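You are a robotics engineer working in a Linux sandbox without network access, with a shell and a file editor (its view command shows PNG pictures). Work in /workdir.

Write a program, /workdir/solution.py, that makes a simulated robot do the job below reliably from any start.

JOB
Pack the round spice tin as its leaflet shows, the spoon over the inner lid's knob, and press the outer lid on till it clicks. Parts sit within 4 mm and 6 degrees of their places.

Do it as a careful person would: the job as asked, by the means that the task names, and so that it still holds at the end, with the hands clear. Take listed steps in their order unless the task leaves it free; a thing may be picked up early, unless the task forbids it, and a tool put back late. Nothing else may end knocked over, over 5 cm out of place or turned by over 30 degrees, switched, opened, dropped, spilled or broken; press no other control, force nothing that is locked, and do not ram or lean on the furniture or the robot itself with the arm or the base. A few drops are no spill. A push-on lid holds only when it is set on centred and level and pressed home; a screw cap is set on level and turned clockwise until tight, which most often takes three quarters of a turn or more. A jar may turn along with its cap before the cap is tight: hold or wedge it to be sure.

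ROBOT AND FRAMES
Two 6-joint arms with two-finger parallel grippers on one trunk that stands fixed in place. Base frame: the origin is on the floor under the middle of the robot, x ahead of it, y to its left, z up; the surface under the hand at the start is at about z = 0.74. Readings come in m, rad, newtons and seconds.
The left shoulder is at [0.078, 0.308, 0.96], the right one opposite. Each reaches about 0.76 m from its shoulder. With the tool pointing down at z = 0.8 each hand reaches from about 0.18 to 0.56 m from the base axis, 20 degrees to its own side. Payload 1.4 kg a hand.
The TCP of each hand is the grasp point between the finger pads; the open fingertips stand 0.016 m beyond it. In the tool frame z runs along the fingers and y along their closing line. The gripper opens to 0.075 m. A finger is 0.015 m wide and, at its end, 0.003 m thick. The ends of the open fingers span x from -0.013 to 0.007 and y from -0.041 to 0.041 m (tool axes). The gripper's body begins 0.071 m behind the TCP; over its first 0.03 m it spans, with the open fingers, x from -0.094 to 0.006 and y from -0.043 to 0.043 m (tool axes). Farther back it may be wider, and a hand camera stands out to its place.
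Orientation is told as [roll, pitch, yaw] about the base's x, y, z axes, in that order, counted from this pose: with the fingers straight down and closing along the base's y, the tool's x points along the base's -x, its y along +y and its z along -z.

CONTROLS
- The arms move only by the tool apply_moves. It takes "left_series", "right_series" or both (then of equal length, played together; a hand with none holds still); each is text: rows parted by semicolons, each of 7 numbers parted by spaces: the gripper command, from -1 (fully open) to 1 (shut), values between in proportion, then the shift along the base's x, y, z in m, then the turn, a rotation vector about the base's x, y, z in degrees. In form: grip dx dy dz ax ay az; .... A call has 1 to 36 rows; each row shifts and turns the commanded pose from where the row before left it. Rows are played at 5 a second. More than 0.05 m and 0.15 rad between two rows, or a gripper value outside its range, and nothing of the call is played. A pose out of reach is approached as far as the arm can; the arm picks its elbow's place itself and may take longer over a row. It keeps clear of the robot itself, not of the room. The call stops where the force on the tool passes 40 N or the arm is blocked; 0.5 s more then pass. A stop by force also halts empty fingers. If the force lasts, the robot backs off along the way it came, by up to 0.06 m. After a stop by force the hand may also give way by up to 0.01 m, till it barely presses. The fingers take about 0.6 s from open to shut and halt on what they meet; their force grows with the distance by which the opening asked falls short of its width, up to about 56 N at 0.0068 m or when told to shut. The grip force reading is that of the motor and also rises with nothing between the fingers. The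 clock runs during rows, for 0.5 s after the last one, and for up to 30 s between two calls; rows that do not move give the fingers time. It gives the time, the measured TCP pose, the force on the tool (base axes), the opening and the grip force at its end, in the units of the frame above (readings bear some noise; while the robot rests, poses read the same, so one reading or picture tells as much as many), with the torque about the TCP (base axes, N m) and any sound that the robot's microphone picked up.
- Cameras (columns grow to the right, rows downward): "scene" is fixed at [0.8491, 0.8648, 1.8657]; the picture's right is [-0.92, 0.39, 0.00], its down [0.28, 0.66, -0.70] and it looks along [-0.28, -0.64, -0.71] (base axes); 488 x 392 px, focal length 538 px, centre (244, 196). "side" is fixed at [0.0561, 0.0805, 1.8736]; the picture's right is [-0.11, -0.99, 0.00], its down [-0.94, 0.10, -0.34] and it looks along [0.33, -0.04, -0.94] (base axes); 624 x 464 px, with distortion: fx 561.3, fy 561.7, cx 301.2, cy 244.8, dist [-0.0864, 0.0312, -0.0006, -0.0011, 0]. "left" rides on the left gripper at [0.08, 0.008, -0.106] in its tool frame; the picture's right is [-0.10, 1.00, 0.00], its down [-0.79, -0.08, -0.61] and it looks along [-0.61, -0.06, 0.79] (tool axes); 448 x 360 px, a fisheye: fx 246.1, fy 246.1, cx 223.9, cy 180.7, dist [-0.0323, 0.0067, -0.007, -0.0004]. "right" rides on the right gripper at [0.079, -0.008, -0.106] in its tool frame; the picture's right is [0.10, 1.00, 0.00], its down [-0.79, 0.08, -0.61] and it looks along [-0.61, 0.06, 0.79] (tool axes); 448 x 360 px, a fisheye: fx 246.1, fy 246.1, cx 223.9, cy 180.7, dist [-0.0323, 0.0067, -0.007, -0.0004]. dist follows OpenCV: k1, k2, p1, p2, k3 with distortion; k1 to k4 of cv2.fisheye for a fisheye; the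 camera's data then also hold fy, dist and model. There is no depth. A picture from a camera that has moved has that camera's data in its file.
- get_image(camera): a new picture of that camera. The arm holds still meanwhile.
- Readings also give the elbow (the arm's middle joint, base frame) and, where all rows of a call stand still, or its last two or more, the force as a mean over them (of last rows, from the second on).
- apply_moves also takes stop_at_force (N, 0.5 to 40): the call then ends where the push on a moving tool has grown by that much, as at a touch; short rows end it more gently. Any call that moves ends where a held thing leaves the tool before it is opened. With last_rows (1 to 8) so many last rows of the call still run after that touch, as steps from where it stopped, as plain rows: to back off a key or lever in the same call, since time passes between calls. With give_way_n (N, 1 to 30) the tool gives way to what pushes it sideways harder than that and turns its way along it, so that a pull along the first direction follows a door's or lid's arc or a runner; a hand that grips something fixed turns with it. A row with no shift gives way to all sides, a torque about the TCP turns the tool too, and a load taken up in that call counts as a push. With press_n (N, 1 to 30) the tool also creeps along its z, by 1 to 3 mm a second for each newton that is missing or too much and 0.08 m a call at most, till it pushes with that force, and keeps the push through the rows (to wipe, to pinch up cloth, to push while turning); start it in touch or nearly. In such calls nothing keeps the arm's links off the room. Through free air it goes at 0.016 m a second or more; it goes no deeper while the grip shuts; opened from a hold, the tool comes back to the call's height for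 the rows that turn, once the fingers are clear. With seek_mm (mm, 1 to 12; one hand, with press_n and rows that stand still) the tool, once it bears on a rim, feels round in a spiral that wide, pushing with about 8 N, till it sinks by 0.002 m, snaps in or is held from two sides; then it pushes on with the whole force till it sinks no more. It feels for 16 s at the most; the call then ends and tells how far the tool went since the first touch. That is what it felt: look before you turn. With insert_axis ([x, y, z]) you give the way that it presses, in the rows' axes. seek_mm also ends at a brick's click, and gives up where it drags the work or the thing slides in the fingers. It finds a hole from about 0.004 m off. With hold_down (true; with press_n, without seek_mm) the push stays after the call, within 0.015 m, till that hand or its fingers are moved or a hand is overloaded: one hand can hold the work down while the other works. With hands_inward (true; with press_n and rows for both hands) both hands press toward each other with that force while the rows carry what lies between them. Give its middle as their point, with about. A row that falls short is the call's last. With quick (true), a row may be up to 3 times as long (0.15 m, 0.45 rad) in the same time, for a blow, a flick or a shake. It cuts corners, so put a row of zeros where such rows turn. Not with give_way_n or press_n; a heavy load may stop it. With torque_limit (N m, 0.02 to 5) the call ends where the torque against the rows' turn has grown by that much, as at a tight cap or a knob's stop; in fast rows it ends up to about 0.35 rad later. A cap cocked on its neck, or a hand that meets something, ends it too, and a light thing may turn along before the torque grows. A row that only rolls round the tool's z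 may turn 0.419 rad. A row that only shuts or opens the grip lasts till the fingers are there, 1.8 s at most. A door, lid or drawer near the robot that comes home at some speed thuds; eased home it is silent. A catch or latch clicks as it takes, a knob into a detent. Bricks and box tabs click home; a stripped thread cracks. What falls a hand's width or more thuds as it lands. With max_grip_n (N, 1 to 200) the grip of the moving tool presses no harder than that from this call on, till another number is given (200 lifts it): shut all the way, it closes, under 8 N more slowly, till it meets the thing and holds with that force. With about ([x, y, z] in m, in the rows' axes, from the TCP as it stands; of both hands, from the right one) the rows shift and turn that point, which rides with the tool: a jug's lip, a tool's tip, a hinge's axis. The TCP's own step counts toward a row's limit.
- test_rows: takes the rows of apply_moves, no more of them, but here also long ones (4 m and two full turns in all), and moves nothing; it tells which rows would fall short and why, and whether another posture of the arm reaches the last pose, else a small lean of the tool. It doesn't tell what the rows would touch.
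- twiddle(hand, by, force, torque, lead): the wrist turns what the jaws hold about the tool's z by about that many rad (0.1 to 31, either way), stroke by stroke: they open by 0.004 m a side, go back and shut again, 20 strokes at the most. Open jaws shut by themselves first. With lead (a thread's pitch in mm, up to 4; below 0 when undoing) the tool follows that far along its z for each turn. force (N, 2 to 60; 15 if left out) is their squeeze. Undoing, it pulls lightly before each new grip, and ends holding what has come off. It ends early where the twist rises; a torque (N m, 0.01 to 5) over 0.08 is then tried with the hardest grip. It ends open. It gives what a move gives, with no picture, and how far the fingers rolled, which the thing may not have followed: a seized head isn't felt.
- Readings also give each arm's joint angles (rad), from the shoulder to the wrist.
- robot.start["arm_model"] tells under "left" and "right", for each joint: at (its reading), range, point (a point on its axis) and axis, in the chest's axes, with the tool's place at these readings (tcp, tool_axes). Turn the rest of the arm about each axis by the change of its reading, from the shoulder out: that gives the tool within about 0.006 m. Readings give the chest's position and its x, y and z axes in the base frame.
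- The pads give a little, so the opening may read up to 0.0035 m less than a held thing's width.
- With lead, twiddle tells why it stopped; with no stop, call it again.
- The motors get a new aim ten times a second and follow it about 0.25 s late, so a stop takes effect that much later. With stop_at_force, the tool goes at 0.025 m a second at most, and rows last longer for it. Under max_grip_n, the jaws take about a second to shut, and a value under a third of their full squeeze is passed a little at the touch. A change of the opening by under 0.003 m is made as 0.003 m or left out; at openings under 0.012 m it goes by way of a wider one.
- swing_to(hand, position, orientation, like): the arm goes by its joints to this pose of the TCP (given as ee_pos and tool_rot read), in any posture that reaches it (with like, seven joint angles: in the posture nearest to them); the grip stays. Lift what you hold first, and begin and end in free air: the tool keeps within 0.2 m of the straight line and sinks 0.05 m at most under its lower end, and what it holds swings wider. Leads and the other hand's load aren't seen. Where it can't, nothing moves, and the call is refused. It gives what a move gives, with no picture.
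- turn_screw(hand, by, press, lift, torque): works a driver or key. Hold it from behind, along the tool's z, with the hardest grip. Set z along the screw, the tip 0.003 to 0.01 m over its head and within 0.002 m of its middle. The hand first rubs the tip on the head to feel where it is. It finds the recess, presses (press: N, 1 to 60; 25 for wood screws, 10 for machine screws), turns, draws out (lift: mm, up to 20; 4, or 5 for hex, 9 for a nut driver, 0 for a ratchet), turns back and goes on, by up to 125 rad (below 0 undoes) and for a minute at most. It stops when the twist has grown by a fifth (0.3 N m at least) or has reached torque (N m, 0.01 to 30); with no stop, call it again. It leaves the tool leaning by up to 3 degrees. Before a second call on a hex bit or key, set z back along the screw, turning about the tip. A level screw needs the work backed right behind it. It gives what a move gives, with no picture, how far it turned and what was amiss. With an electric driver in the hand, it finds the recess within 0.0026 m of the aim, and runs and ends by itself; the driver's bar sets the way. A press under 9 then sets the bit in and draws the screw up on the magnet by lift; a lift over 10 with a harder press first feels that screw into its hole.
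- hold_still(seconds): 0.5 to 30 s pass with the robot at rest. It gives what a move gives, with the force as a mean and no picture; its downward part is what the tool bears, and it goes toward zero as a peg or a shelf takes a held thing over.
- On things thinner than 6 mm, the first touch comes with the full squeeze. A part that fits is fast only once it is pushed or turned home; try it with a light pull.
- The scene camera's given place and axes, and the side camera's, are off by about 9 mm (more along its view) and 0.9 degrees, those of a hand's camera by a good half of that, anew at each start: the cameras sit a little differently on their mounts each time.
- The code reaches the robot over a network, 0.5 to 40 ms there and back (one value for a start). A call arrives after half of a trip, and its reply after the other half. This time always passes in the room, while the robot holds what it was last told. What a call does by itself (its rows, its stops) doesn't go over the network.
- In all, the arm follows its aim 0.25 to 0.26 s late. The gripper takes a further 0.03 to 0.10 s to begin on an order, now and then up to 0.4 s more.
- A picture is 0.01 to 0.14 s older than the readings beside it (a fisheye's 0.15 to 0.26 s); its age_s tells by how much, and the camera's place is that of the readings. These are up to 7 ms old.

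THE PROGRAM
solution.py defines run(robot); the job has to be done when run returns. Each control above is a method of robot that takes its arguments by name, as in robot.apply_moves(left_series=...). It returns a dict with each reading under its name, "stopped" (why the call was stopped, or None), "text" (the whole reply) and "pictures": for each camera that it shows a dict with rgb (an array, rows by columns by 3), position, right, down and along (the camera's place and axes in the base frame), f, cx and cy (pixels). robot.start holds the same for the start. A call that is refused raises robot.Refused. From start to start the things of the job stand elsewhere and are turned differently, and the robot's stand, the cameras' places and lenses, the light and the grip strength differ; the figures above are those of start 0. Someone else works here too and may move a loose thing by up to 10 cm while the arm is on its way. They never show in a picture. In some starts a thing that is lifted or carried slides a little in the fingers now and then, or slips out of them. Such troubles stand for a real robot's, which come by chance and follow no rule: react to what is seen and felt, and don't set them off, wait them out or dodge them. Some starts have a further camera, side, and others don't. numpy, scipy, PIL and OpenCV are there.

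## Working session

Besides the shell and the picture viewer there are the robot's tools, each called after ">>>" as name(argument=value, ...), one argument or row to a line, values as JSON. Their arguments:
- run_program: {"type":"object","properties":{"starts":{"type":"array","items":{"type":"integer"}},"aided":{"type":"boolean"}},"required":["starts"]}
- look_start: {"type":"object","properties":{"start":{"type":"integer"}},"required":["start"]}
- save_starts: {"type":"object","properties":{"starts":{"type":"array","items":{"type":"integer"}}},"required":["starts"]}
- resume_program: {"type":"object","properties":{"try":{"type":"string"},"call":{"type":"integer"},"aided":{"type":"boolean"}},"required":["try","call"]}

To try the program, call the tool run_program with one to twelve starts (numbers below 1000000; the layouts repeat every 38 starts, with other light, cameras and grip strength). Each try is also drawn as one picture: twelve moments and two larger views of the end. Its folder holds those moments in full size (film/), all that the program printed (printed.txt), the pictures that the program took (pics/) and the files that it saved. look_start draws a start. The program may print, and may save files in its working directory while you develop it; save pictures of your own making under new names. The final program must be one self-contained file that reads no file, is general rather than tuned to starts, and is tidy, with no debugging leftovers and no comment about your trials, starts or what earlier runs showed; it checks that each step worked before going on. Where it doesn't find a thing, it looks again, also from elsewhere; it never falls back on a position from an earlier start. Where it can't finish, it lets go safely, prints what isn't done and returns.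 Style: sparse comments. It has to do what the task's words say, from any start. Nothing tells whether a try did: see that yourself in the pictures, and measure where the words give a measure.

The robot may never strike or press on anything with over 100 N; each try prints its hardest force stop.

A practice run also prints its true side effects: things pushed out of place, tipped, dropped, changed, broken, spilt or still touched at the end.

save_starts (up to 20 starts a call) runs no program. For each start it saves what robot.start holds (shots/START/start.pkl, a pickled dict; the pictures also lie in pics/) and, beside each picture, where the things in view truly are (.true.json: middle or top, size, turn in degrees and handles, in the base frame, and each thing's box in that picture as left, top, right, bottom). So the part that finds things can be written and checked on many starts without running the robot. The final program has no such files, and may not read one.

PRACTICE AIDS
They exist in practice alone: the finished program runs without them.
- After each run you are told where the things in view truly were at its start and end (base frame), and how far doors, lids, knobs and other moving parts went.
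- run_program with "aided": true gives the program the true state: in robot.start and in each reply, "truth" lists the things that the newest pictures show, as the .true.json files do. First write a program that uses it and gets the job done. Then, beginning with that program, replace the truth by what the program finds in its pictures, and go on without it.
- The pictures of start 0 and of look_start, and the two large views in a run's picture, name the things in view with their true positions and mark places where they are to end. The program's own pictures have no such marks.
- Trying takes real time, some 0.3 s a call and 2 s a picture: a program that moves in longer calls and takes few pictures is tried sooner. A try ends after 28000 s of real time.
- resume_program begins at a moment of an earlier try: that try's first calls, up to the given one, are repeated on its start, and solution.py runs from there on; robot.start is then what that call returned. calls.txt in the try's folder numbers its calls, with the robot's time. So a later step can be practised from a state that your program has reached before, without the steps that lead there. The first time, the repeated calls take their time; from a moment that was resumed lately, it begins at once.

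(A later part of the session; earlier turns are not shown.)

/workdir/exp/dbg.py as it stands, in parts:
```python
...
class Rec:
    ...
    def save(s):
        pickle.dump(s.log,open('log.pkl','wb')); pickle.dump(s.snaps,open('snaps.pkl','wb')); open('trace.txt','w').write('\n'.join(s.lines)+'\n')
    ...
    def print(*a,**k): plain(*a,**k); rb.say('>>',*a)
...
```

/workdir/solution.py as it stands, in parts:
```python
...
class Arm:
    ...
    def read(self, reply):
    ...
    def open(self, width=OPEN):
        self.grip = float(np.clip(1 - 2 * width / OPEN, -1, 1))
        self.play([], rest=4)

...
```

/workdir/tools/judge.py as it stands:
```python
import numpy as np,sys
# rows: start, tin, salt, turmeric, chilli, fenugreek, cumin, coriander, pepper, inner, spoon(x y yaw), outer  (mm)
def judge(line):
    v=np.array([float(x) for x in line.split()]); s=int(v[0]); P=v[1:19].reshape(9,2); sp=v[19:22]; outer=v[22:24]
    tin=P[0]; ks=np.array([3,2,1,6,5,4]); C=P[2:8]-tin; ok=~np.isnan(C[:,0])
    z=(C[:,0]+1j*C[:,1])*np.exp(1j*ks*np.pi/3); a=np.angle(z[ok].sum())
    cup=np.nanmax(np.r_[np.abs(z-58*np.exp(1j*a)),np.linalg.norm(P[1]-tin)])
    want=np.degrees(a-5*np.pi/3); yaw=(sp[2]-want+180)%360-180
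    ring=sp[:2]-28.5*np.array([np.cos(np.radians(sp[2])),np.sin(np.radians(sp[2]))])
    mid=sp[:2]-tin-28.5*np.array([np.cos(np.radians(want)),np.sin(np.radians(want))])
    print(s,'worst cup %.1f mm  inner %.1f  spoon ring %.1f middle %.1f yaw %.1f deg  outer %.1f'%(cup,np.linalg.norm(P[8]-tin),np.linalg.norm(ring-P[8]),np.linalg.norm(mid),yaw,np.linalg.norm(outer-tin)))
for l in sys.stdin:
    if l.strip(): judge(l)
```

View /workdir/view/a.png

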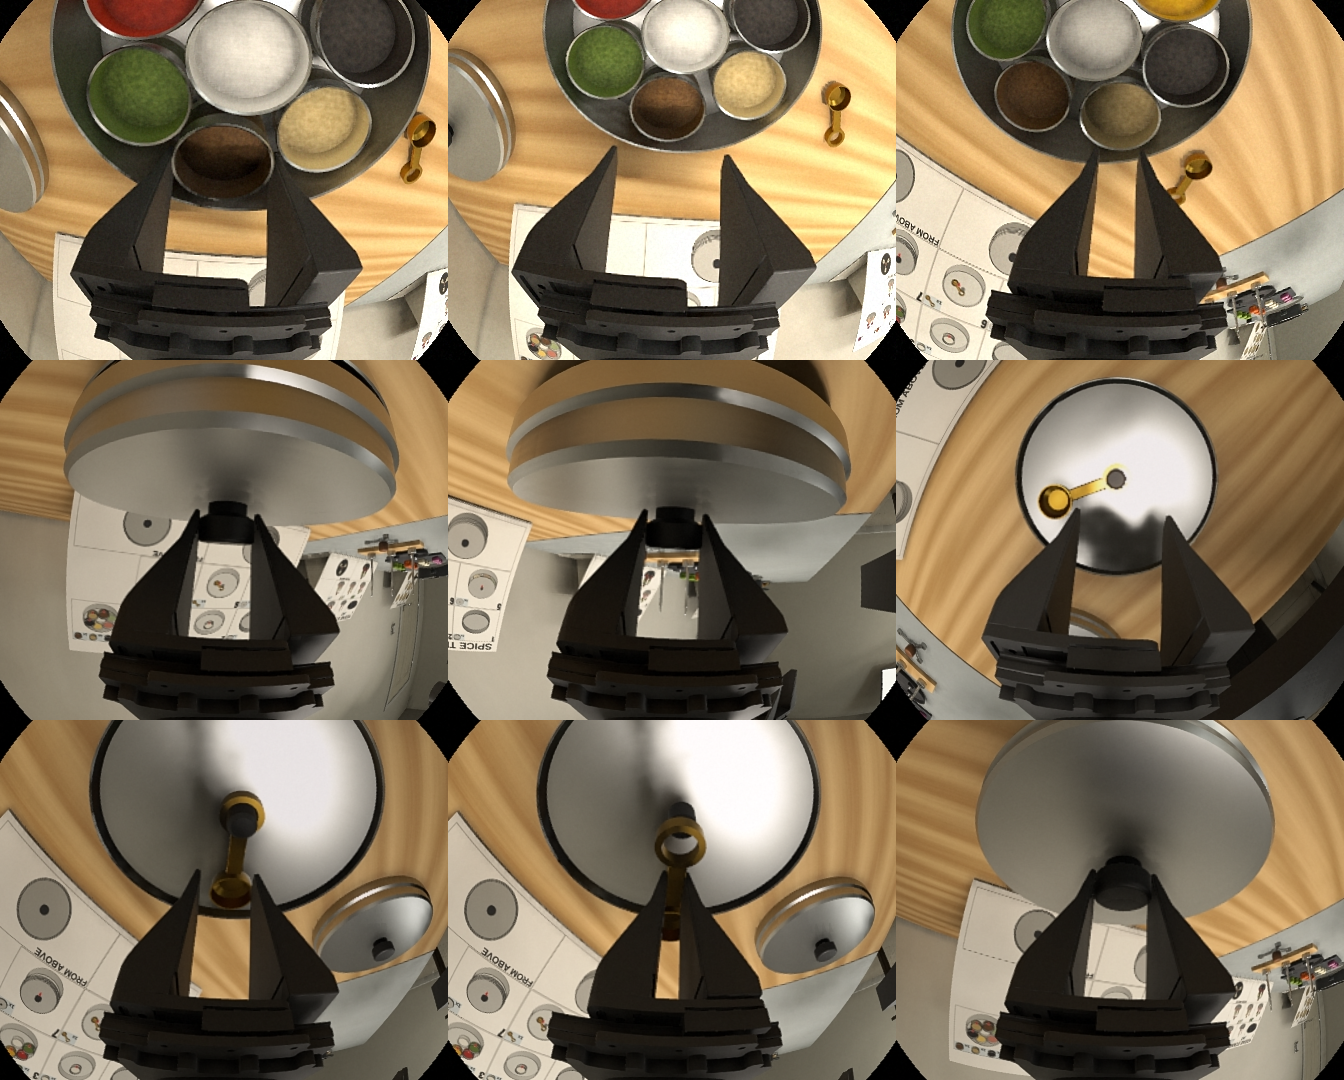

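```bash
cd /workdir; grep -n '#\|"""' solution.py | cut -c1-150 | grep -v "^.*# -----"; python3 - <<'E'
import ast,re,collections
src=open('/workdir/solution.py').read(); t=ast.parse(src)
names=set()
for n in ast.walk(t):
    if isinstance(n,(ast.FunctionDef,ast.ClassDef)): names.add(n.name)
for n in t.body:
    if isinstance(n,ast.Assign):
        for x in ast.walk(n):
            if isinstance(x,ast.Name) and isinstance(x.ctx,ast.Store): names.add(x.id)
c=collections.Counter(re.findall(r'\w+',src))
print('unused:',[n for n in names if c[n]<2])
E
grep -n "print(" solution.py
```

```text
1:"""Pack the round spice tin: seven cups, the inner lid, the spoon and the outer lid."""
80:    """Fingers down, then leant by pitch so that they point toward the heading."""
117:    """The tool's pose, and a point on each joint's axis with that axis."""
139:    """The joints for a pose; the elbow is straight if that is out of reach."""
157:# One finger in the tool frame, y counted from its inner face: outer edge, end, inner edge.
177:# Brightness, warmth and greenness from log colours, so that shade changes only the first.
190:    """A picture from a hand's fisheye camera; free marks the pixels that show the room."""
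203:        """Picture coordinates of points given in the camera's frame."""
211:        """Row and column of the nearest pixels."""
218:        """For each pixel and each of 16 directions: is there an edge of that contrast near?"""
233:        """Blank out what the convex body with the corners C (camera frame) hides."""
248:    """Points of an edge in a body's frame, with its direction there and the way out across it.
254:    """
275:    """A circle's outline; a radius below zero makes it that of a hole."""
281:    """The outline of segments (from, to, outward)."""
290:    """Pixels and outward normals of an outline whose points are at C and axes are R in the camera frame."""
299:    """Edge strength along the outline's normals in the picture; pose is the body's in the camera frame."""
318:    """For many poses (p, R, camera frame) at once: the mean support of the outlines, 0 to 1.
321:    """
339:    """For many poses at once: the likeness, 0 to 1, summed over the share of a patch that is in sight."""
350:    """Fit of outlines to the edges in one picture, under a Gaussian prior of the unknowns x.
354:    """
410:    """The camera's true pose in the tool frame, from the outline of the open fingers."""
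431:    """One Gaussian over the arms' errors and the things' places, in named slots."""
478:    """Where the fingertips take a thing: at (x, z) in its frame and so deep beyond that.
481:    """
488:        """The tool's pose in the thing's frame; the fingertips' lower corner stays above the thing's foot."""
494:    """Edges to fit (on the table, in the hand, in the tin and fallen), of which so many have to match.
497:    """
510:    """A part: it stands on the table, or rides on its carrier (the tin or a hand)."""
524:        """It rides in a tin that is no longer where it was."""
567:        """The pose, without the turn about its own axis if the thing is round and stands."""
582:        """Which of the points (base frame) this thing hides from the eye."""
602:# In the leaflet's order: the colour features against the table, and the contrast from the spice to steel.
618:    """The edges of the band, of the rim and of the foot, and the flanks."""
636:    """The rim from inside and outside, and the edges of the coloured band."""
647:        # Under the hand the far rim mirrors the black gripper and looks as dark as the spice.
690:# The bowl's rim and floor, upright and upside down, and the pose of a spoon that lies upside down.
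694:# The leaflet's frame has its origin in the middle of the lower edge and x pointing into the stand.
704:    """A step did not work; the text says which."""
708:    """The job cannot be finished, though it was tried again and again."""
711:# Sections of a finger in the tool frame: z, front and back in x, thickness.
719:# How an arm differs from its readings, in mm and mrad. The rows are the joints' offsets, their change
720:# with posture, gear play, passing drift, and the errors of the flange and of the stand.
726:# The joints' stiffness (N m / rad), how far friction lets them trail their aim, and the least turn worth making.
734:    """The tool's heading, within half a turn of the way from the shoulder to it."""
740:    """Poses from a to b that turn about the vertical, so that a load stays upright."""
754:    """Moves one hand in the true frame, through the estimate of how it differs from its readings."""
781:        """The next rows count from about where the arm stands."""
785:        """A swing on the spot, in free air, makes the rows count from a known pose again."""
805:        """The joints' offsets, gains and play, the flange's pose, and the stand's shift and turn."""
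807:        # The wrist's errors are largely made up for at the shoulder.
829:        """The joints' readings, gear play aside, at which the tool truly is at this pose."""
837:        """The joints at a pose, and how far each is from its limit and the elbow from straight, as read or truly."""
842:        """How awkward a pose is for the joints; infinite if it is out of reach or puts the hand on the table."""
850:        """Send joint angles as rows, and then rest for so many rows."""
875:        """Go through these poses, each joint aimed so far ahead as its friction holds it back."""
898:        """How far the foot of the load, or else the fingertips, are from their place at this pose of the tool."""
912:        """Push with this force at a point that the hand bears on, where the arm stands."""
929:# The robot's mount: a beam along the table's near edge.
934:    """Which points (base frame) a picture from this camera pose can show."""
946:    """Indices of the best votes, no two of them closer than apart."""
955:    """One picture of a hand's camera, and the fit of the things' outlines to it."""
963:        """The pieces of the things' outlines that are in sight."""
1000:        """States to start a fit from, where the slot key is too uncertain for the fit to find its way."""
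1020:        """Fit what is in sight of these things, and take over what the outlines that match tell."""
1038:        """The thing should show well and does not."""
1045:        """Look for a thing that has shifted by about this spread."""
1053:        """A grid of the places on the table that the picture shows well enough."""
1062:        """Where the ray through a point in the camera's frame meets the height z."""
1073:        """The colour features of points on a thing, against those of the table around it."""
1082:        """For each pixel: how like it is to this colour, which is counted against the table's."""
1089:        """How well the edges and colours show a fallen thing, for many poses at once."""
1096:        """That of the end of a lying cup; if it is hidden, a value between a shaded mouth and a foot."""
1105:        """Above zero if the bowl at this place shows open at the top, below zero if upside down."""
1111:        """Handle and bowl stand out from the table, which shows through the ring."""
1129:    """Finds the things in the hands' pictures and keeps track of them."""
1141:        # The corners of the rectangle that is known to be table. It grows to take in every part seen on it.
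1149:        """The thing of this name, if it is known where it is."""
1212:        """It is no longer known where the thing is, and what is packed nearby has to be seen again."""
1229:        """How far a thing may have turned that has shifted so far; nil if it is round and looks the same."""
1242:        """No thing but these is in the way that is packed or that the picture confirms."""
1249:        """What would be in the tin if that stood at xy."""
1253:        """How well a thing of this shape fits near the pose, if that share of it is in sight."""
1271:        """The tin is found elsewhere. Its contents came along, and may have been taken for other cups meanwhile."""
1306:            # Only a cup that has gone missing is looked for inside the tin.
1311:            # The foot of a cup behind can look like a rim.
1330:        """Give each spice that is still on the table the cup that suits its colour best."""
1366:        """The support and the pose, lying or propped up near xy, that these pictures show best."""
1371:        # Half of the guesses are poses at rest: a cup on its side or mouth, anything else flat on the tin.
1379:        # Each guess holds the middle's x and y, the height above the table, the lean about x and y, and the yaw.
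1404:            # The ends of a cup have the same outline, but its mouth lies in the shade or shows the spice.
1444:    """What stands in a hand's way, each thing taken as solid down to the table.
1447:    """
1459:        """The least gap around each set of points; about a centre inside the tin, that is hollow."""
1479:        """The cost of the bulky wrist coming near to anything."""
1483:        """The gap around a thing that is set down on the table in this pose."""
1493:    """The cost and the turn of each way to hold a thing at this pose. Round things count the best turn alone."""
1514:    """The cheapest carry between two sets of ways, the second of them for a thing at this yaw."""
1521:    """Roomy places on the table that this arm and the right one reach with ease."""
1535:    """How to bring a thing to its goal in the tin: at once with the right hand, or by way of a free spot.
1538:    """
1561:    """How to take a thing that has fallen, so that it can be stood up, or at least be turned part of the way."""
1583:    """The pose in which to set the load down on a free spot, as upright as the arm allows."""
1600:    """Poses to pass: none, one drawn in toward the robot, or those that the joints pass on their own."""
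1610:    """Poses that lead to the goal: straight up, over all that stands about, and straight down."""
1636:    """A pose from which the camera sees the point from about this way, clear of the fingers; None if there is none."""
1656:# Position, heading and pitch of the poses from which the hands look over the table.
1665:    """Looking for, taking and setting down the things, each step checked by eye and by feel."""
1681:        """The view from this pose; None if the hand does not get there."""
1690:        """The poses from which a hand looks over the table, each leant as far as the wrist needs."""
1709:        """Look over the whole table with both hands."""
1724:        """Look at the table part by part from near, and again at what was only glimpsed, till all is found."""
1741:        """Look around a place from several sides, for the thing standing and then, with so much support, fallen."""
1761:        """The thing of this name; if it is not where it was, look around there and then farther and farther off."""
1771:        """Make sure by eye that the thing still is where the hand is going for it."""
1807:        """See how the load sits in the fingers."""
1815:        """The tool's pose that brings the load to this pose."""
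1819:        """Bring the load to its goal in the air, till a new picture shows it there."""
1827:        """Lower the load past an edge that is so high above its goal, to so far below that edge."""
1837:        """Go down the last millimetres till the load stands; returns how far above its goal it stays."""
1868:        """The thing of this name, standing; if it has fallen, it is first set upright on a free spot."""
1877:        """Whether the thing is the spoon and lies upside down after a fall, judged from three sides."""
1891:        """Stand the overturned spoon on the edge of its bowl, leant so that it tips back the right way up."""
1905:        """Set down what is still held, so that the tin can be seen anew, and take note of what has slipped."""
1917:        """Slide a cup along the floor of the tin with the fingertips spread inside its rim."""
1942:# The leaflet's places around the salt, clockwise from above, and the way that the spoon's bowl points.
1945:# What has to be seen in its place before a thing goes in.
1964:        """The turn of the ring of cups in the tin's frame: as they stand, or at first as suits the arm."""
1972:        """Where a thing belongs, in the base frame, going by the other cups or with its own place counted."""
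1981:        """End with the thing in the right hand, held as its seat needs; returns its yaw at the seat."""
2024:        """The place near a seat where a cup has most room between its neighbours and the wall."""
2033:        """How far each packed cup is from its place."""
2045:        """A lid hides the tin from the camera, so the tin is sighted with the lid held beyond or beside it."""
2061:        """Set the outer lid on level, and press harder and harder till it clicks."""
2083:        """Take the inner lid off again if the cups under it, which show the way for the spoon, may have turned."""
2090:        """Look at a packed thing till a picture shows it; it is lost if they show that it is not there."""
2099:        """Whether the thing is seen in its seat, or so near to it that a cup only needs a nudge."""
2114:        """Pack the thing unless it is in its place, and start afresh whenever a step fails."""
2145:        """Leave both hands empty and clear of the things."""
unused: ['__matmul__', '__getitem__']
1685:            print(f"On the way to look: {trouble}")
2130:                print(f"{name}: {trouble}")
2151:                print(f"On withdrawing: {trouble}")
2163:        print(f"Stopped: {trouble}")
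2166:    print("Not packed: " + ", ".join(left) if left else "The tin is packed and its lid has clicked.")
```

>>> run_program(
  starts=[112,113,114,115,116,117,118,119,120,121,122,123],
)

```text
start 112: the program ran to its end; ended at 725 s after 396 calls; force stops 0; side effects: none; picture: runs/030_start112/film.png
truly, at the start (base frame, m): round spice tin middle [0.399, -0.1, 0.768], turned -67.0 degrees; salt cup middle [0.488, 0.231, 0.761], turned 173.0 degrees; turmeric cup middle [0.223, -0.161, 0.761], turned 154.0 degrees; chilli cup middle [0.579, 0.215, 0.761], turned -85.0 degrees; fenugreek cup middle [0.279, 0.19, 0.761], turned -149.0 degrees; cumin cup middle [0.305, 0.106, 0.761], turned -87.0 degrees; coriander cup middle [0.387, 0.122, 0.761], turned -179.0 degrees; pepper cup middle [0.527, 0.113, 0.761], turned -67.0 degrees; flat inner lid middle [0.356, -0.372, 0.751], turned -86.0 degrees; brass spice spoon middle [0.227, 0.011, 0.747], turned -129.0 degrees; deep outer lid middle [0.61, -0.417, 0.765], turned 129.0 degrees; upright skewer middle [0.525, 0.515, 0.82], turned -90.0 degrees; three-armed handle middle [0.587, 0.39, 0.756], turned -90.0 degrees; upright skewer middle [0.595, 0.515, 0.82], turned -90.0 degrees; skewer peg board middle [0.595, 0.515, 0.751], turned -90.0 degrees; upright skewer middle [0.665, 0.515, 0.82], turned -90.0 degrees
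truly, at the end (base frame, m): round spice tin middle [0.4, -0.1, 0.768], turned -67.0 degrees; salt cup middle [0.399, -0.099, 0.765], turned 52.0 degrees; turmeric cup middle [0.343, -0.089, 0.765], turned 101.0 degrees; chilli cup middle [0.361, -0.144, 0.765], turned 171.0 degrees; fenugreek cup middle [0.419, -0.154, 0.765], turned -113.0 degrees; cumin cup middle [0.457, -0.11, 0.765], turned -161.0 degrees; coriander cup middle [0.437, -0.053, 0.765], turned 165.0 degrees; pepper cup middle [0.38, -0.045, 0.765], turned -87.0 degrees; flat inner lid middle [0.398, -0.101, 0.797], turned -42.0 degrees; brass spice spoon middle [0.418, -0.08, 0.796], turned 49.0 degrees; deep outer lid middle [0.4, -0.1, 0.81], turned 171.0 degrees; upright skewer middle [0.525, 0.515, 0.82], turned -90.0 degrees; three-armed handle middle [0.587, 0.39, 0.756], turned -90.0 degrees; upright skewer middle [0.595, 0.515, 0.82], turned -90.0 degrees; skewer peg board middle [0.595, 0.515, 0.751], turned -90.0 degrees; upright skewer middle [0.665, 0.515, 0.82], turned -90.0 degrees
coriander: it slipped from the fingers
spoon: it slipped from the fingers
The tin is packed and its lid has clicked.

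start 113: the program ran to its end; ended at 778 s after 432 calls; force stops 0; side effects: none; picture: runs/030_start113/film.png
truly, at the start (base frame, m): round spice tin middle [0.497, -0.159, 0.768], turned -92.0 degrees; salt cup middle [0.561, 0.017, 0.761], turned -66.0 degrees; turmeric cup middle [0.436, 0.054, 0.761], turned 137.0 degrees; chilli cup middle [0.56, 0.105, 0.761], turned -76.0 degrees; fenugreek cup middle [0.38, 0.167, 0.761], turned 39.0 degrees; cumin cup middle [0.728, 0.168, 0.761], turned 105.0 degrees; coriander cup middle [0.666, -0.042, 0.761], turned 29.0 degrees; pepper cup middle [0.35, -0.135, 0.761], turned -160.0 degrees; flat inner lid middle [0.378, -0.394, 0.751], turned -66.0 degrees; brass spice spoon middle [0.316, 0.036, 0.747], turned 93.0 degrees; deep outer lid middle [0.616, -0.378, 0.765], turned -86.0 degrees; upright skewer middle [0.625, 0.465, 0.82], turned -90.0 degrees; three-armed handle middle [0.687, 0.34, 0.756], turned -90.0 degrees; upright skewer middle [0.695, 0.465, 0.82], turned -90.0 degrees
truly, at the end (base frame, m): round spice tin middle [0.496, -0.159, 0.768], turned -91.0 degrees; salt cup middle [0.496, -0.159, 0.765], turned -70.0 degrees; turmeric cup middle [0.442, -0.138, 0.765], turned 58.0 degrees; chilli cup middle [0.45, -0.196, 0.765], turned -164.0 degrees; fenugreek cup middle [0.503, -0.217, 0.765], turned 59.0 degrees; cumin cup middle [0.551, -0.181, 0.765], turned 2.0 degrees; coriander cup middle [0.543, -0.123, 0.765], turned 3.0 degrees; pepper cup middle [0.489, -0.102, 0.765], turned -85.0 degrees; flat inner lid middle [0.496, -0.159, 0.797], turned -41.0 degrees; brass spice spoon middle [0.52, -0.141, 0.796], turned 38.0 degrees; deep outer lid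 middle [0.496, -0.159, 0.81], turned -60.0 degrees; upright skewer middle [0.625, 0.465, 0.82], turned -90.0 degrees
cumin: something is in the way of setting it down
The tin is packed and its lid has clicked.

start 114: the program ran to its end; ended at 692 s after 391 calls; force stops 0; side effects: none; picture: runs/030_start114/film.png
truly, at the start (base frame, m): round spice tin middle [0.487, -0.098, 0.768], turned -86.0 degrees; salt cup middle [0.284, 0.164, 0.761], turned 14.0 degrees; turmeric cup middle [0.335, 0.073, 0.761], turned 174.0 degrees; chilli cup middle [0.558, 0.302, 0.761], turned -73.0 degrees; fenugreek cup middle [0.563, 0.074, 0.761], turned -179.0 degrees; cumin cup middle [0.441, 0.095, 0.761], turned -47.0 degrees; coriander cup middle [0.502, 0.197, 0.761], turned -58.0 degrees; pepper cup middle [0.287, 0.284, 0.761], turned 109.0 degrees; flat inner lid middle [0.35, -0.342, 0.751], turned -161.0 degrees; brass spice spoon middle [0.336, -0.131, 0.747], turned 57.0 degrees; deep outer lid middle [0.619, -0.369, 0.765], turned 43.0 degrees; upright skewer middle [0.575, 0.565, 0.82], turned -90.0 degrees; three-armed handle middle [0.637, 0.44, 0.756], turned -90.0 degrees; upright skewer middle [0.645, 0.565, 0.82], turned -90.0 degrees; skewer peg board middle [0.645, 0.565, 0.751], turned -90.0 degrees
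truly, at the end (base frame, m): round spice tin middle [0.487, -0.097, 0.768], turned -87.0 degrees; salt cup middle [0.487, -0.097, 0.765], turned -34.0 degrees; turmeric cup middle [0.431, -0.083, 0.765], turned 101.0 degrees; chilli cup middle [0.446, -0.14, 0.765], turned -174.0 degrees; fenugreek cup middle [0.502, -0.154, 0.765], turned -159.0 degrees; cumin cup middle [0.544, -0.111, 0.765], turned -112.0 degrees; coriander cup middle [0.528, -0.055, 0.765], turned -130.0 degrees; pepper cup middle [0.471, -0.041, 0.765], turned 107.0 degrees; flat inner lid middle [0.487, -0.098, 0.797], turned -137.0 degrees; brass spice spoon middle [0.508, -0.076, 0.796], turned 47.0 degrees; deep outer lid middle [0.487, -0.097, 0.81], turned 76.0 degrees; upright skewer middle [0.575, 0.565, 0.82], turned -90.0 degrees; three-armed handle middle [0.637, 0.44, 0.756], turned -90.0 degrees; upright skewer middle [0.645, 0.565, 0.82], turned -90.0 degrees; skewer peg board middle [0.645, 0.565, 0.751], turned -90.0 degrees
The tin is packed and its lid has clicked.

start 115: the program ran to its end; ended at 670 s after 368 calls; force stops 0; side effects: none; picture: runs/030_start115/film.png
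truly, at the start (base frame, m): round spice tin middle [0.446, -0.192, 0.768], turned -78.0 degrees; salt cup middle [0.359, 0.143, 0.761], turned 87.0 degrees; turmeric cup middle [0.328, 0.033, 0.761], turned 90.0 degrees; chilli cup middle [0.571, 0.195, 0.761], turned 98.0 degrees; fenugreek cup middle [0.563, 0.003, 0.761], turned 47.0 degrees; cumin cup middle [0.463, 0.144, 0.761], turned -113.0 degrees; coriander cup middle [0.434, 0.054, 0.761], turned 69.0 degrees; pepper cup middle [0.284, -0.249, 0.761], turned 23.0 degrees; flat inner lid middle [0.397, -0.468, 0.751], turned -90.0 degrees; brass spice spoon middle [0.229, -0.14, 0.747], turned -13.0 degrees; deep outer lid middle [0.606, -0.438, 0.765], turned -3.0 degrees; upright skewer middle [0.525, 0.465, 0.82], turned -90.0 degrees; three-armed handle middle [0.587, 0.34, 0.756], turned -90.0 degrees; upright skewer middle [0.595, 0.465, 0.82], turned -90.0 degrees; skewer peg board middle [0.595, 0.465, 0.751], turned -90.0 degrees; upright skewer middle [0.665, 0.465, 0.82], turned -90.0 degrees
truly, at the end (base frame, m): round spice tin middle [0.446, -0.192, 0.768], turned -78.0 degrees; salt cup middle [0.446, -0.192, 0.765], turned 46.0 degrees; turmeric cup middle [0.392, -0.173, 0.765], turned 10.0 degrees; chilli cup middle [0.401, -0.229, 0.765], turned 35.0 degrees; fenugreek cup middle [0.456, -0.25, 0.765], turned 69.0 degrees; cumin cup middle [0.501, -0.212, 0.765], turned 156.0 degrees; coriander cup middle [0.492, -0.154, 0.765], turned 54.0 degrees; pepper cup middle [0.437, -0.135, 0.765], turned 64.0 degrees; flat inner lid middle [0.446, -0.191, 0.797], turned -68.0 degrees; brass spice spoon middle [0.469, -0.172, 0.796], turned 40.0 degrees; deep outer lid middle [0.446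, -0.192, 0.81], turned 27.0 degrees; upright skewer middle [0.525, 0.465, 0.82], turned -90.0 degrees; upright skewer middle [0.595, 0.465, 0.82], turned -90.0 degrees; three-armed handle middle [0.587, 0.34, 0.756], turned -90.0 degrees; skewer peg board middle [0.595, 0.465, 0.751], turned -90.0 degrees; upright skewer middle [0.665, 0.465, 0.82], turned -90.0 degrees
The tin is packed and its lid has clicked.

start 116: the program ran to its end; ended at 854 s after 469 calls; force stops 0; side effects: none; picture: runs/030_start116/film.png
truly, at the start (base frame, m): round spice tin middle [0.449, -0.074, 0.768], turned -63.0 degrees; salt cup middle [0.272, 0.272, 0.761], turned -86.0 degrees; turmeric cup middle [0.253, 0.048, 0.761], turned -178.0 degrees; chilli cup middle [0.431, 0.188, 0.761], turned -123.0 degrees; fenugreek cup middle [0.265, -0.042, 0.761], turned 130.0 degrees; cumin cup middle [0.457, 0.29, 0.761], turned -13.0 degrees; coriander cup middle [0.524, 0.146, 0.761], turned -30.0 degrees; pepper cup middle [0.261, 0.146, 0.761], turned 145.0 degrees; flat inner lid middle [0.281, -0.323, 0.751], turned -85.0 degrees; brass spice spoon middle [0.221, -0.158, 0.747], turned -17.0 degrees; deep outer lid middle [0.496, -0.338, 0.765], turned 97.0 degrees
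truly, at the end (base frame, m): round spice tin middle [0.449, -0.073, 0.768], turned -63.0 degrees; salt cup middle [0.45, -0.073, 0.765], turned -136.0 degrees; turmeric cup middle [0.391, -0.064, 0.765], turned 98.0 degrees; chilli cup middle [0.411, -0.118, 0.765], turned 162.0 degrees; fenugreek cup middle [0.469, -0.128, 0.765], turned 162.0 degrees; cumin cup middle [0.506, -0.084, 0.765], turned -119.0 degrees; coriander cup middle [0.488, -0.029, 0.765], turned -69.0 degrees; pepper cup middle [0.429, -0.019, 0.765], turned 174.0 degrees; flat inner lid middle [0.45, -0.074, 0.797], turned 60.0 degrees; brass spice spoon middle [0.469, -0.051, 0.796], turned 49.0 degrees; deep outer lid middle [0.449, -0.073, 0.81], turned 122.0 degrees; upright skewer middle [0.525, 0.565, 0.82], turned -90.0 degrees; three-armed handle middle [0.587, 0.44, 0.756], turned -90.0 degrees; upright skewer middle [0.595, 0.565, 0.82], turned -90.0 degrees; skewer peg board middle [0.595, 0.565, 0.751], turned -90.0 degrees
pepper: it slipped from the fingers
inner lid: something is in the way of setting it down
The tin is packed and its lid has clicked.

start 117: the program ran to its end; ended at 842 s after 457 calls; force stops 0; side effects: none; picture: runs/030_start117/film.png
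truly, at the start (base frame, m): round spice tin middle [0.544, -0.038, 0.768], turned -93.0 degrees; salt cup middle [0.384, 0.009, 0.761], turned 151.0 degrees; turmeric cup middle [0.353, -0.184, 0.761], turned -144.0 degrees; chilli cup middle [0.459, 0.28, 0.761], turned -160.0 degrees; fenugreek cup middle [0.552, 0.175, 0.761], turned -37.0 degrees; cumin cup middle [0.353, 0.284, 0.761], turned 179.0 degrees; coriander cup middle [0.279, 0.168, 0.761], turned 46.0 degrees; pepper cup middle [0.272, -0.006, 0.761], turned -30.0 degrees; flat inner lid middle [0.362, -0.363, 0.751], turned -133.0 degrees; brass spice spoon middle [0.443, 0.167, 0.747], turned -85.0 degrees; deep outer lid middle [0.62, -0.341, 0.765], turned 16.0 degrees; upright skewer middle [0.575, 0.565, 0.82], turned -90.0 degrees; three-armed handle middle [0.637, 0.44, 0.756], turned -90.0 degrees; upright skewer middle [0.645, 0.565, 0.82], turned -90.0 degrees
truly, at the end (base frame, m): round spice tin middle [0.546, -0.039, 0.768], turned -93.0 degrees; salt cup middle [0.545, -0.038, 0.765], turned 145.0 degrees; turmeric cup middle [0.488, -0.029, 0.765], turned 167.0 degrees; chilli cup middle [0.508, -0.082, 0.765], turned 141.0 degrees; fenugreek cup middle [0.566, -0.095, 0.765], turned -143.0 degrees; cumin cup middle [0.604, -0.048, 0.765], turned 119.0 degrees; coriander cup middle [0.582, 0.005, 0.765], turned 0.0 degrees; pepper cup middle [0.524, 0.016, 0.765], turned -24.0 degrees; flat inner lid middle [0.545, -0.038, 0.797], turned -96.0 degrees; brass spice spoon middle [0.564, -0.015, 0.796], turned 50.0 degrees; deep outer lid middle [0.546, -0.039, 0.81], turned 49.0 degrees; upright skewer middle [0.575, 0.565, 0.82], turned -90.0 degrees; three-armed handle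 middle [0.637, 0.44, 0.756], turned -90.0 degrees; upright skewer middle [0.645, 0.565, 0.82], turned -90.0 degrees
chilli: it slipped from the fingers
chilli: it slipped from the fingers
inner lid: it slipped from the fingers
The tin is packed and its lid has clicked.

start 118: the program ran to its end; ended at 1044 s after 608 calls; force stops 0; side effects: none; picture: runs/030_start118/film.png
truly, at the start (base frame, m): round spice tin middle [0.382, -0.066, 0.768], turned -101.0 degrees; salt cup middle [0.553, -0.139, 0.761], turned 27.0 degrees; turmeric cup middle [0.312, 0.177, 0.761], turned 58.0 degrees; chilli cup middle [0.21, 0.073, 0.761], turned -23.0 degrees; fenugreek cup middle [0.512, 0.089, 0.761], turned 0.0 degrees; cumin cup middle [0.468, 0.277, 0.761], turned 63.0 degrees; coriander cup middle [0.565, 0.179, 0.761], turned 134.0 degrees; pepper cup middle [0.417, 0.138, 0.761], turned 178.0 degrees; flat inner lid middle [0.301, -0.351, 0.751], turned -100.0 degrees; brass spice spoon middle [0.196, -0.063, 0.747], turned 126.0 degrees; deep outer lid middle [0.556, -0.334, 0.765], turned -74.0 degrees
truly, at the end (base frame, m): round spice tin middle [0.383, -0.066, 0.768], turned -101.0 degrees; salt cup middle [0.382, -0.066, 0.765], turned 45.0 degrees; turmeric cup middle [0.324, -0.063, 0.765], turned -22.0 degrees; chilli cup middle [0.351, -0.114, 0.765], turned 1.0 degrees; fenugreek cup middle [0.409, -0.117, 0.765], turned 15.0 degrees; cumin cup middle [0.441, -0.067, 0.765], turned -69.0 degrees; coriander cup middle [0.413, -0.017, 0.765], turned 71.0 degrees; pepper cup middle [0.357, -0.014, 0.765], turned -129.0 degrees; flat inner lid middle [0.384, -0.065, 0.797], turned -72.0 degrees; brass spice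 spoon middle [0.398, -0.041, 0.796], turned 57.0 degrees; deep outer lid middle [0.383, -0.066, 0.81], turned -35.0 degrees; upright skewer middle [0.525, 0.565, 0.82], turned -90.0 degrees; three-armed handle middle [0.587, 0.44, 0.756], turned -90.0 degrees; upright skewer middle [0.595, 0.565, 0.82], turned -90.0 degrees; skewer peg board middle [0.595, 0.565, 0.751], turned -90.0 degrees
coriander: it is no longer where it was
inner lid: it does not go in
inner lid: it slipped from the fingers
inner lid: it does not go in
The tin is packed and its lid has clicked.

start 119: the program ran to its end; ended at 614 s after 355 calls; force stops 0; side effects: none; picture: runs/030_start119/film.png
truly, at the start (base frame, m): round spice tin middle [0.443, -0.2, 0.768], turned -96.0 degrees; salt cup middle [0.42, 0.086, 0.761], turned -4.0 degrees; turmeric cup middle [0.241, -0.027, 0.761], turned 56.0 degrees; chilli cup middle [0.516, 0.169, 0.761], turned -2.0 degrees; fenugreek cup middle [0.529, -0.032, 0.761], turned 107.0 degrees; cumin cup middle [0.381, 0.187, 0.761], turned -119.0 degrees; coriander cup middle [0.365, -0.01, 0.761], turned -70.0 degrees; pepper cup middle [0.288, 0.092, 0.761], turned 67.0 degrees; flat inner lid middle [0.351, -0.42, 0.751], turned -94.0 degrees; brass spice spoon middle [0.266, -0.249, 0.747], turned -130.0 degrees; deep outer lid middle [0.583, -0.471, 0.765], turned -22.0 degrees; upright skewer middle [0.525, 0.465, 0.82], turned -90.0 degrees; three-armed handle middle [0.587, 0.34, 0.756], turned -90.0 degrees; upright skewer middle [0.595, 0.465, 0.82], turned -90.0 degrees; skewer peg board middle [0.595, 0.465, 0.751], turned -90.0 degrees; upright skewer middle [0.665, 0.465, 0.82], turned -90.0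 degrees
truly, at the end (base frame, m): round spice tin middle [0.443, -0.201, 0.768], turned -96.0 degrees; salt cup middle [0.444, -0.201, 0.765], turned -36.0 degrees; turmeric cup middle [0.39, -0.176, 0.765], turned -39.0 degrees; chilli cup middle [0.396, -0.234, 0.765], turned -103.0 degrees; fenugreek cup middle [0.449, -0.259, 0.765], turned -7.0 degrees; cumin cup middle [0.496, -0.225, 0.765], turned 147.0 degrees; coriander cup middle [0.49, -0.164, 0.765], turned -84.0 degrees; pepper cup middle [0.437, -0.142, 0.765], turned 80.0 degrees; flat inner lid middle [0.443, -0.202, 0.797], turned -57.0 degrees; brass spice spoon middle [0.465, -0.185, 0.796], turned 36.0 degrees; deep outer lid middle [0.443, -0.201, 0.81], turned 11.0 degrees; upright skewer middle [0.525, 0.465, 0.82], turned -90.0 degrees; upright skewer middle [0.595, 0.465, 0.82], turned -90.0 degrees; three-armed handle middle [0.587, 0.34, 0.756], turned -90.0 degrees; skewer peg board middle [0.595, 0.465, 0.751], turned -90.0 degrees; upright skewer middle [0.665, 0.465, 0.82], turned -90.0 degrees
The tin is packed and its lid has clicked.

start 120: the program ran to its end; ended at 610 s after 347 calls; force stops 0; side effects: none; picture: runs/030_start120/film.png
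truly, at the start (base frame, m): round spice tin middle [0.505, -0.2, 0.768], turned -98.0 degrees; salt cup middle [0.381, 0.14, 0.761], turned 134.0 degrees; turmeric cup middle [0.256, -0.042, 0.761], turned -85.0 degrees; chilli cup middle [0.556, 0.14, 0.761], turned -176.0 degrees; fenugreek cup middle [0.472, 0.116, 0.761], turned 160.0 degrees; cumin cup middle [0.482, 0.007, 0.761], turned -21.0 degrees; coriander cup middle [0.577, 0.009, 0.761], turned 68.0 degrees; pepper cup middle [0.38, -0.008, 0.761], turned 93.0 degrees; flat inner lid middle [0.337, -0.428, 0.751], turned -97.0 degrees; brass spice spoon middle [0.345, -0.166, 0.747], turned -88.0 degrees; deep outer lid middle [0.677, -0.448, 0.765], turned 171.0 degrees; upright skewer middle [0.575, 0.465, 0.82], turned -90.0 degrees; three-armed handle middle [0.637, 0.34, 0.756], turned -90.0 degrees; upright skewer middle [0.645, 0.465, 0.82], turned -90.0 degrees; skewer peg board middle [0.645, 0.465, 0.751], turned -90.0 degrees
truly, at the end (base frame, m): round spice tin middle [0.505, -0.2, 0.768], turned -98.0 degrees; salt cup middle [0.506, -0.2, 0.765], turned 103.0 degrees; turmeric cup middle [0.455, -0.173, 0.765], turned 172.0 degrees; chilli cup middle [0.457, -0.231, 0.765], turned 130.0 degrees; fenugreek cup middle [0.506, -0.259, 0.765], turned 137.0 degrees; cumin cup middle [0.557, -0.228, 0.765], turned -89.0 degrees; coriander cup middle [0.555, -0.169, 0.765], turned 52.0 degrees; pepper cup middle [0.505, -0.142, 0.765], turned 141.0 degrees; flat inner lid middle [0.507, -0.2, 0.797], turned -69.0 degrees; brass spice spoon middle [0.532, -0.184, 0.796], turned 32.0 degrees; deep outer lid middle [0.505, -0.2, 0.81], turned -163.0 degrees; upright skewer middle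 [0.575, 0.465, 0.82], turned -90.0 degrees; upright skewer middle [0.645, 0.465, 0.82], turned -90.0 degrees; three-armed handle middle [0.637, 0.34, 0.756], turned -90.0 degrees; skewer peg board middle [0.645, 0.465, 0.751], turned -90.0 degrees
The tin is packed and its lid has clicked.

start 121: the program ran to its end; ended at 799 s after 437 calls; force stops 0; side effects: none; picture: runs/030_start121/film.png
truly, at the start (base frame, m): round spice tin middle [0.5, -0.11, 0.768], turned -99.0 degrees; salt cup middle [0.499, 0.289, 0.761], turned -127.0 degrees; turmeric cup middle [0.325, 0.046, 0.761], turned -42.0 degrees; chilli cup middle [0.592, 0.266, 0.761], turned -28.0 degrees; fenugreek cup middle [0.535, 0.071, 0.761], turned -2.0 degrees; cumin cup middle [0.473, 0.169, 0.761], turned 150.0 degrees; coriander cup middle [0.599, 0.166, 0.761], turned -81.0 degrees; pepper cup middle [0.31, 0.195, 0.761], turned -32.0 degrees; flat inner lid middle [0.357, -0.344, 0.751], turned -103.0 degrees; brass spice spoon middle [0.295, -0.118, 0.747], turned -61.0 degrees; deep outer lid middle [0.606, -0.352, 0.765], turned -167.0 degrees; upright skewer middle [0.575, 0.565, 0.82], turned -90.0 degrees; three-armed handle middle [0.637, 0.44, 0.756], turned -90.0 degrees; upright skewer middle [0.645, 0.565, 0.82], turned -90.0 degrees; skewer peg board middle [0.645, 0.565, 0.751], turned -90.0 degrees
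truly, at the end (base frame, m): round spice tin middle [0.5, -0.11, 0.768], turned -99.0 degrees; salt cup middle [0.501, -0.11, 0.765], turned -177.0 degrees; turmeric cup middle [0.445, -0.093, 0.765], turned -156.0 degrees; chilli cup middle [0.457, -0.149, 0.765], turned -71.0 degrees; fenugreek cup middle [0.514, -0.167, 0.765], turned 57.0 degrees; cumin cup middle [0.556, -0.128, 0.765], turned 54.0 degrees; coriander cup middle [0.543, -0.07, 0.765], turned -129.0 degrees; pepper cup middle [0.489, -0.054, 0.765], turned -17.0 degrees; flat inner lid middle [0.5, -0.11, 0.797], turned -75.0 degrees; brass spice spoon middle [0.52, -0.09, 0.796], turned 43.0 degrees; deep outer lid middle [0.5, -0.11, 0.81], turned -138.0 degrees; upright skewer middle [0.575, 0.565, 0.82], turned -90.0 degrees; three-armed handle middle [0.637, 0.44, 0.756], turned -90.0 degrees; upright skewer middle [0.645, 0.565, 0.82], turned -90.0 degrees; skewer peg board middle [0.645, 0.565, 0.751], turned -90.0 degrees
turmeric: it slipped from the fingers
pepper: it slipped from the fingers
The tin is packed and its lid has clicked.

start 122: the program ran to its end; ended at 806 s after 429 calls; force stops 0; side effects: none; picture: runs/030_start122/film.png
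truly, at the start (base frame, m): round spice tin middle [0.449, -0.077, 0.768], turned 4.0 degrees; salt cup middle [0.441, 0.103, 0.761], turned 147.0 degrees; turmeric cup middle [0.324, 0.068, 0.761], turned -172.0 degrees; chilli cup middle [0.541, 0.27, 0.761], turned -143.0 degrees; fenugreek cup middle [0.696, 0.266, 0.761], turned -3.0 degrees; cumin cup middle [0.446, 0.234, 0.761], turned 165.0 degrees; coriander cup middle [0.618, 0.147, 0.761], turned 2.0 degrees; pepper cup middle [0.604, -0.015, 0.761], turned -153.0 degrees; flat inner lid middle [0.395, -0.384, 0.751], turned 105.0 degrees; brass spice spoon middle [0.333, 0.151, 0.747], turned 169.0 degrees; deep outer lid middle [0.646, -0.356, 0.765], turned 177.0 degrees; upright skewer middle [0.625, 0.565, 0.82], turned -90.0 degrees
truly, at the end (base frame, m): round spice tin middle [0.45, -0.077, 0.768], turned 4.0 degrees; salt cup middle [0.45, -0.077, 0.765], turned 131.0 degrees; turmeric cup middle [0.394, -0.068, 0.765], turned 109.0 degrees; chilli cup middle [0.414, -0.121, 0.765], turned 93.0 degrees; fenugreek cup middle [0.471, -0.133, 0.765], turned -91.0 degrees; cumin cup middle [0.507, -0.088, 0.765], turned 85.0 degrees; coriander cup middle [0.488, -0.033, 0.765], turned -42.0 degrees; pepper cup middle [0.431, -0.023, 0.765], turned -110.0 degrees; flat inner lid middle [0.451, -0.078, 0.797], turned 139.0 degrees; brass spice spoon middle [0.469, -0.056, 0.796], turned 50.0 degrees; deep outer lid middle [0.45, -0.077, 0.81], turned -147.0 degrees; upright skewer middle [0.625, 0.565, 0.82], turned -90.0 degrees
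The tin is packed and its lid has clicked.

start 123: the program ran to its end; ended at 692 s after 378 calls; force stops 0; side effects: none; picture: runs/030_start123/film.png
truly, at the start (base frame, m): round spice tin middle [0.475, -0.075, 0.768], turned -90.0 degrees; salt cup middle [0.334, 0.194, 0.761], turned 1.0 degrees; turmeric cup middle [0.305, -0.01, 0.761], turned -177.0 degrees; chilli cup middle [0.616, 0.077, 0.761], turned -71.0 degrees; fenugreek cup middle [0.51, 0.168, 0.761], turned -10.0 degrees; cumin cup middle [0.374, 0.099, 0.761], turned -109.0 degrees; coriander cup middle [0.7, 0.273, 0.761], turned 83.0 degrees; pepper cup middle [0.602, 0.301, 0.761], turned -8.0 degrees; flat inner lid middle [0.381, -0.31, 0.751], turned -93.0 degrees; brass spice spoon middle [0.345, -0.142, 0.747], turned 109.0 degrees; deep outer lid middle [0.615, -0.354, 0.765], turned -96.0 degrees; upright skewer middle [0.575, 0.565, 0.82], turned -90.0 degrees; three-armed handle middle [0.637, 0.44, 0.756], turned -90.0 degrees; upright skewer middle [0.645, 0.565, 0.82], turned -90.0 degrees; skewer peg board middle [0.645, 0.565, 0.751], turned -90.0 degrees
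truly, at the end (base frame, m): round spice tin middle [0.475, -0.075, 0.768], turned -90.0 degrees; salt cup middle [0.476, -0.074, 0.765], turned -32.0 degrees; turmeric cup middle [0.418, -0.065, 0.765], turned 106.0 degrees; chilli cup middle [0.439, -0.12, 0.765], turned -166.0 degrees; fenugreek cup middle [0.496, -0.129, 0.765], turned -146.0 degrees; cumin cup middle [0.534, -0.083, 0.765], turned -167.0 degrees; coriander cup middle [0.513, -0.03, 0.765], turned 39.0 degrees; pepper cup middle [0.455, -0.02, 0.765], turned -15.0 degrees; flat inner lid middle [0.477, -0.075, 0.797], turned -63.0 degrees; brass spice spoon middle [0.495, -0.051, 0.796], turned 52.0 degrees; deep outer lid middle [0.475, -0.075, 0.81], turned -62.0 degrees; upright skewer middle [0.575, 0.565, 0.82], turned -90.0 degrees; three-armed handle middle [0.637, 0.44, 0.756], turned -90.0 degrees; upright skewer middle [0.645, 0.565, 0.82], turned -90.0 degrees
pepper: it is no longer where it was
The tin is packed and its lid has clicked.
```

```bash
cd /workdir; python3 tools/judge.py <<'E'
112 400 -100 399 -99 343 -89 361 -144 419 -154 457 -110 437 -53 380 -45 398 -101 418 -80 49 400 -100
113 496 -159 496 -159 442 -138 450 -196 503 -217 551 -181 543 -123 489 -102 496 -159 520 -141 38 496 -159
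114 487 -97 487 -97 431 -83 446 -140 502 -154 544 -111 528 -55 471 -41 487 -98 508 -76 47 487 -97
115 446 -192 446 -192 392 -173 401 -229 456 -250 501 -212 492 -154 437 -135 446 -191 469 -172 40 446 -192
116 449 -73 450 -73 391 -64 411 -118 469 -128 506 -84 488 -29 429 -19 450 -74 469 -51 49 449 -73
117 546 -39 545 -38 488 -29 508 -82 566 -95 604 -48 582 5 524 16 545 -38 564 -15 50 546 -39
118 383 -66 382 -66 324 -63 351 -114 409 -117 441 -67 413 -17 357 -14 384 -65 398 -41 57 383 -66
119 443 -201 444 -201 390 -176 396 -234 449 -259 496 -225 490 -164 437 -142 443 -202 465 -185 36 443 -201
120 505 -200 506 -200 455 -173 457 -231 506 -259 557 -228 555 -169 505 -142 507 -200 532 -184 32 505 -200
121 500 -110 501 -110 445 -93 457 -149 514 -167 556 -128 543 -70 489 -54 500 -110 520 -90 43 500 -110
122 450 -77 450 -77 394 -68 414 -121 471 -133 507 -88 488 -33 431 -23 451 -78 469 -56 50 450 -77
123 475 -75 476 -74 418 -65 439 -120 496 -129 534 -83 513 -30 455 -20 477 -75 495 -51 52 475 -75
E
python3 - <<'E'
from PIL import Image,ImageDraw
import glob
runs=sorted(glob.glob('/workdir/runs/029_*')+glob.glob('/workdir/runs/030_*'))
im=Image.new('RGB',(6*250,4*200))
for i,r in enumerate(runs):
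    f=sorted(glob.glob(r+'/film/*.png'))[-1]; t=Image.open(f).convert('RGB').resize((250,200)); ImageDraw.Draw(t).text((3,3),r[-3:],fill='yellow'); im.paste(t,(250*(i%6),200*(i//6)))
im.save('/workdir/view/a.png')
E
cmp solution.py runs/030_start112/solution.py && cp solution.py /tmp/solution_030.py; cp -r src /tmp/src_030
```

```text
112 worst cup 2.7 mm  inner 2.2  spoon ring 1.4 middle 1.8 yaw -0.8 deg  outer 0.0
113 worst cup 1.4 mm  inner 0.0  spoon ring 1.6 middle 1.6 yaw 0.1 deg  outer 0.0
114 worst cup 1.5 mm  inner 1.0  spoon ring 1.9 middle 1.3 yaw 1.2 deg  outer 0.0
115 worst cup 1.7 mm  inner 1.0  spoon ring 1.4 middle 2.1 yaw 0.3 deg  outer 0.0
116 worst cup 1.6 mm  inner 1.4  spoon ring 1.5 middle 1.6 yaw -0.8 deg  outer 0.0
117 worst cup 1.9 mm  inner 1.4  spoon ring 1.4 middle 2.1 yaw -0.4 deg  outer 0.0
118 worst cup 1.6 mm  inner 1.4  spoon ring 1.5 middle 1.0 yaw -0.4 deg  outer 0.0
119 worst cup 3.0 mm  inner 1.0  spoon ring 1.1 middle 1.3 yaw 0.1 deg  outer 0.0
120 worst cup 1.6 mm  inner 2.0  spoon ring 1.2 middle 2.9 yaw 0.5 deg  outer 0.0
121 worst cup 1.7 mm  inner 0.0  spoon ring 1.0 middle 1.2 yaw 0.5 deg  outer 0.0
122 worst cup 1.9 mm  inner 1.4  spoon ring 0.4 middle 1.1 yaw 0.0 deg  outer 0.0
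123 worst cup 2.2 mm  inner 2.0  spoon ring 1.6 middle 2.8 yaw 1.2 deg  outer 0.0
```

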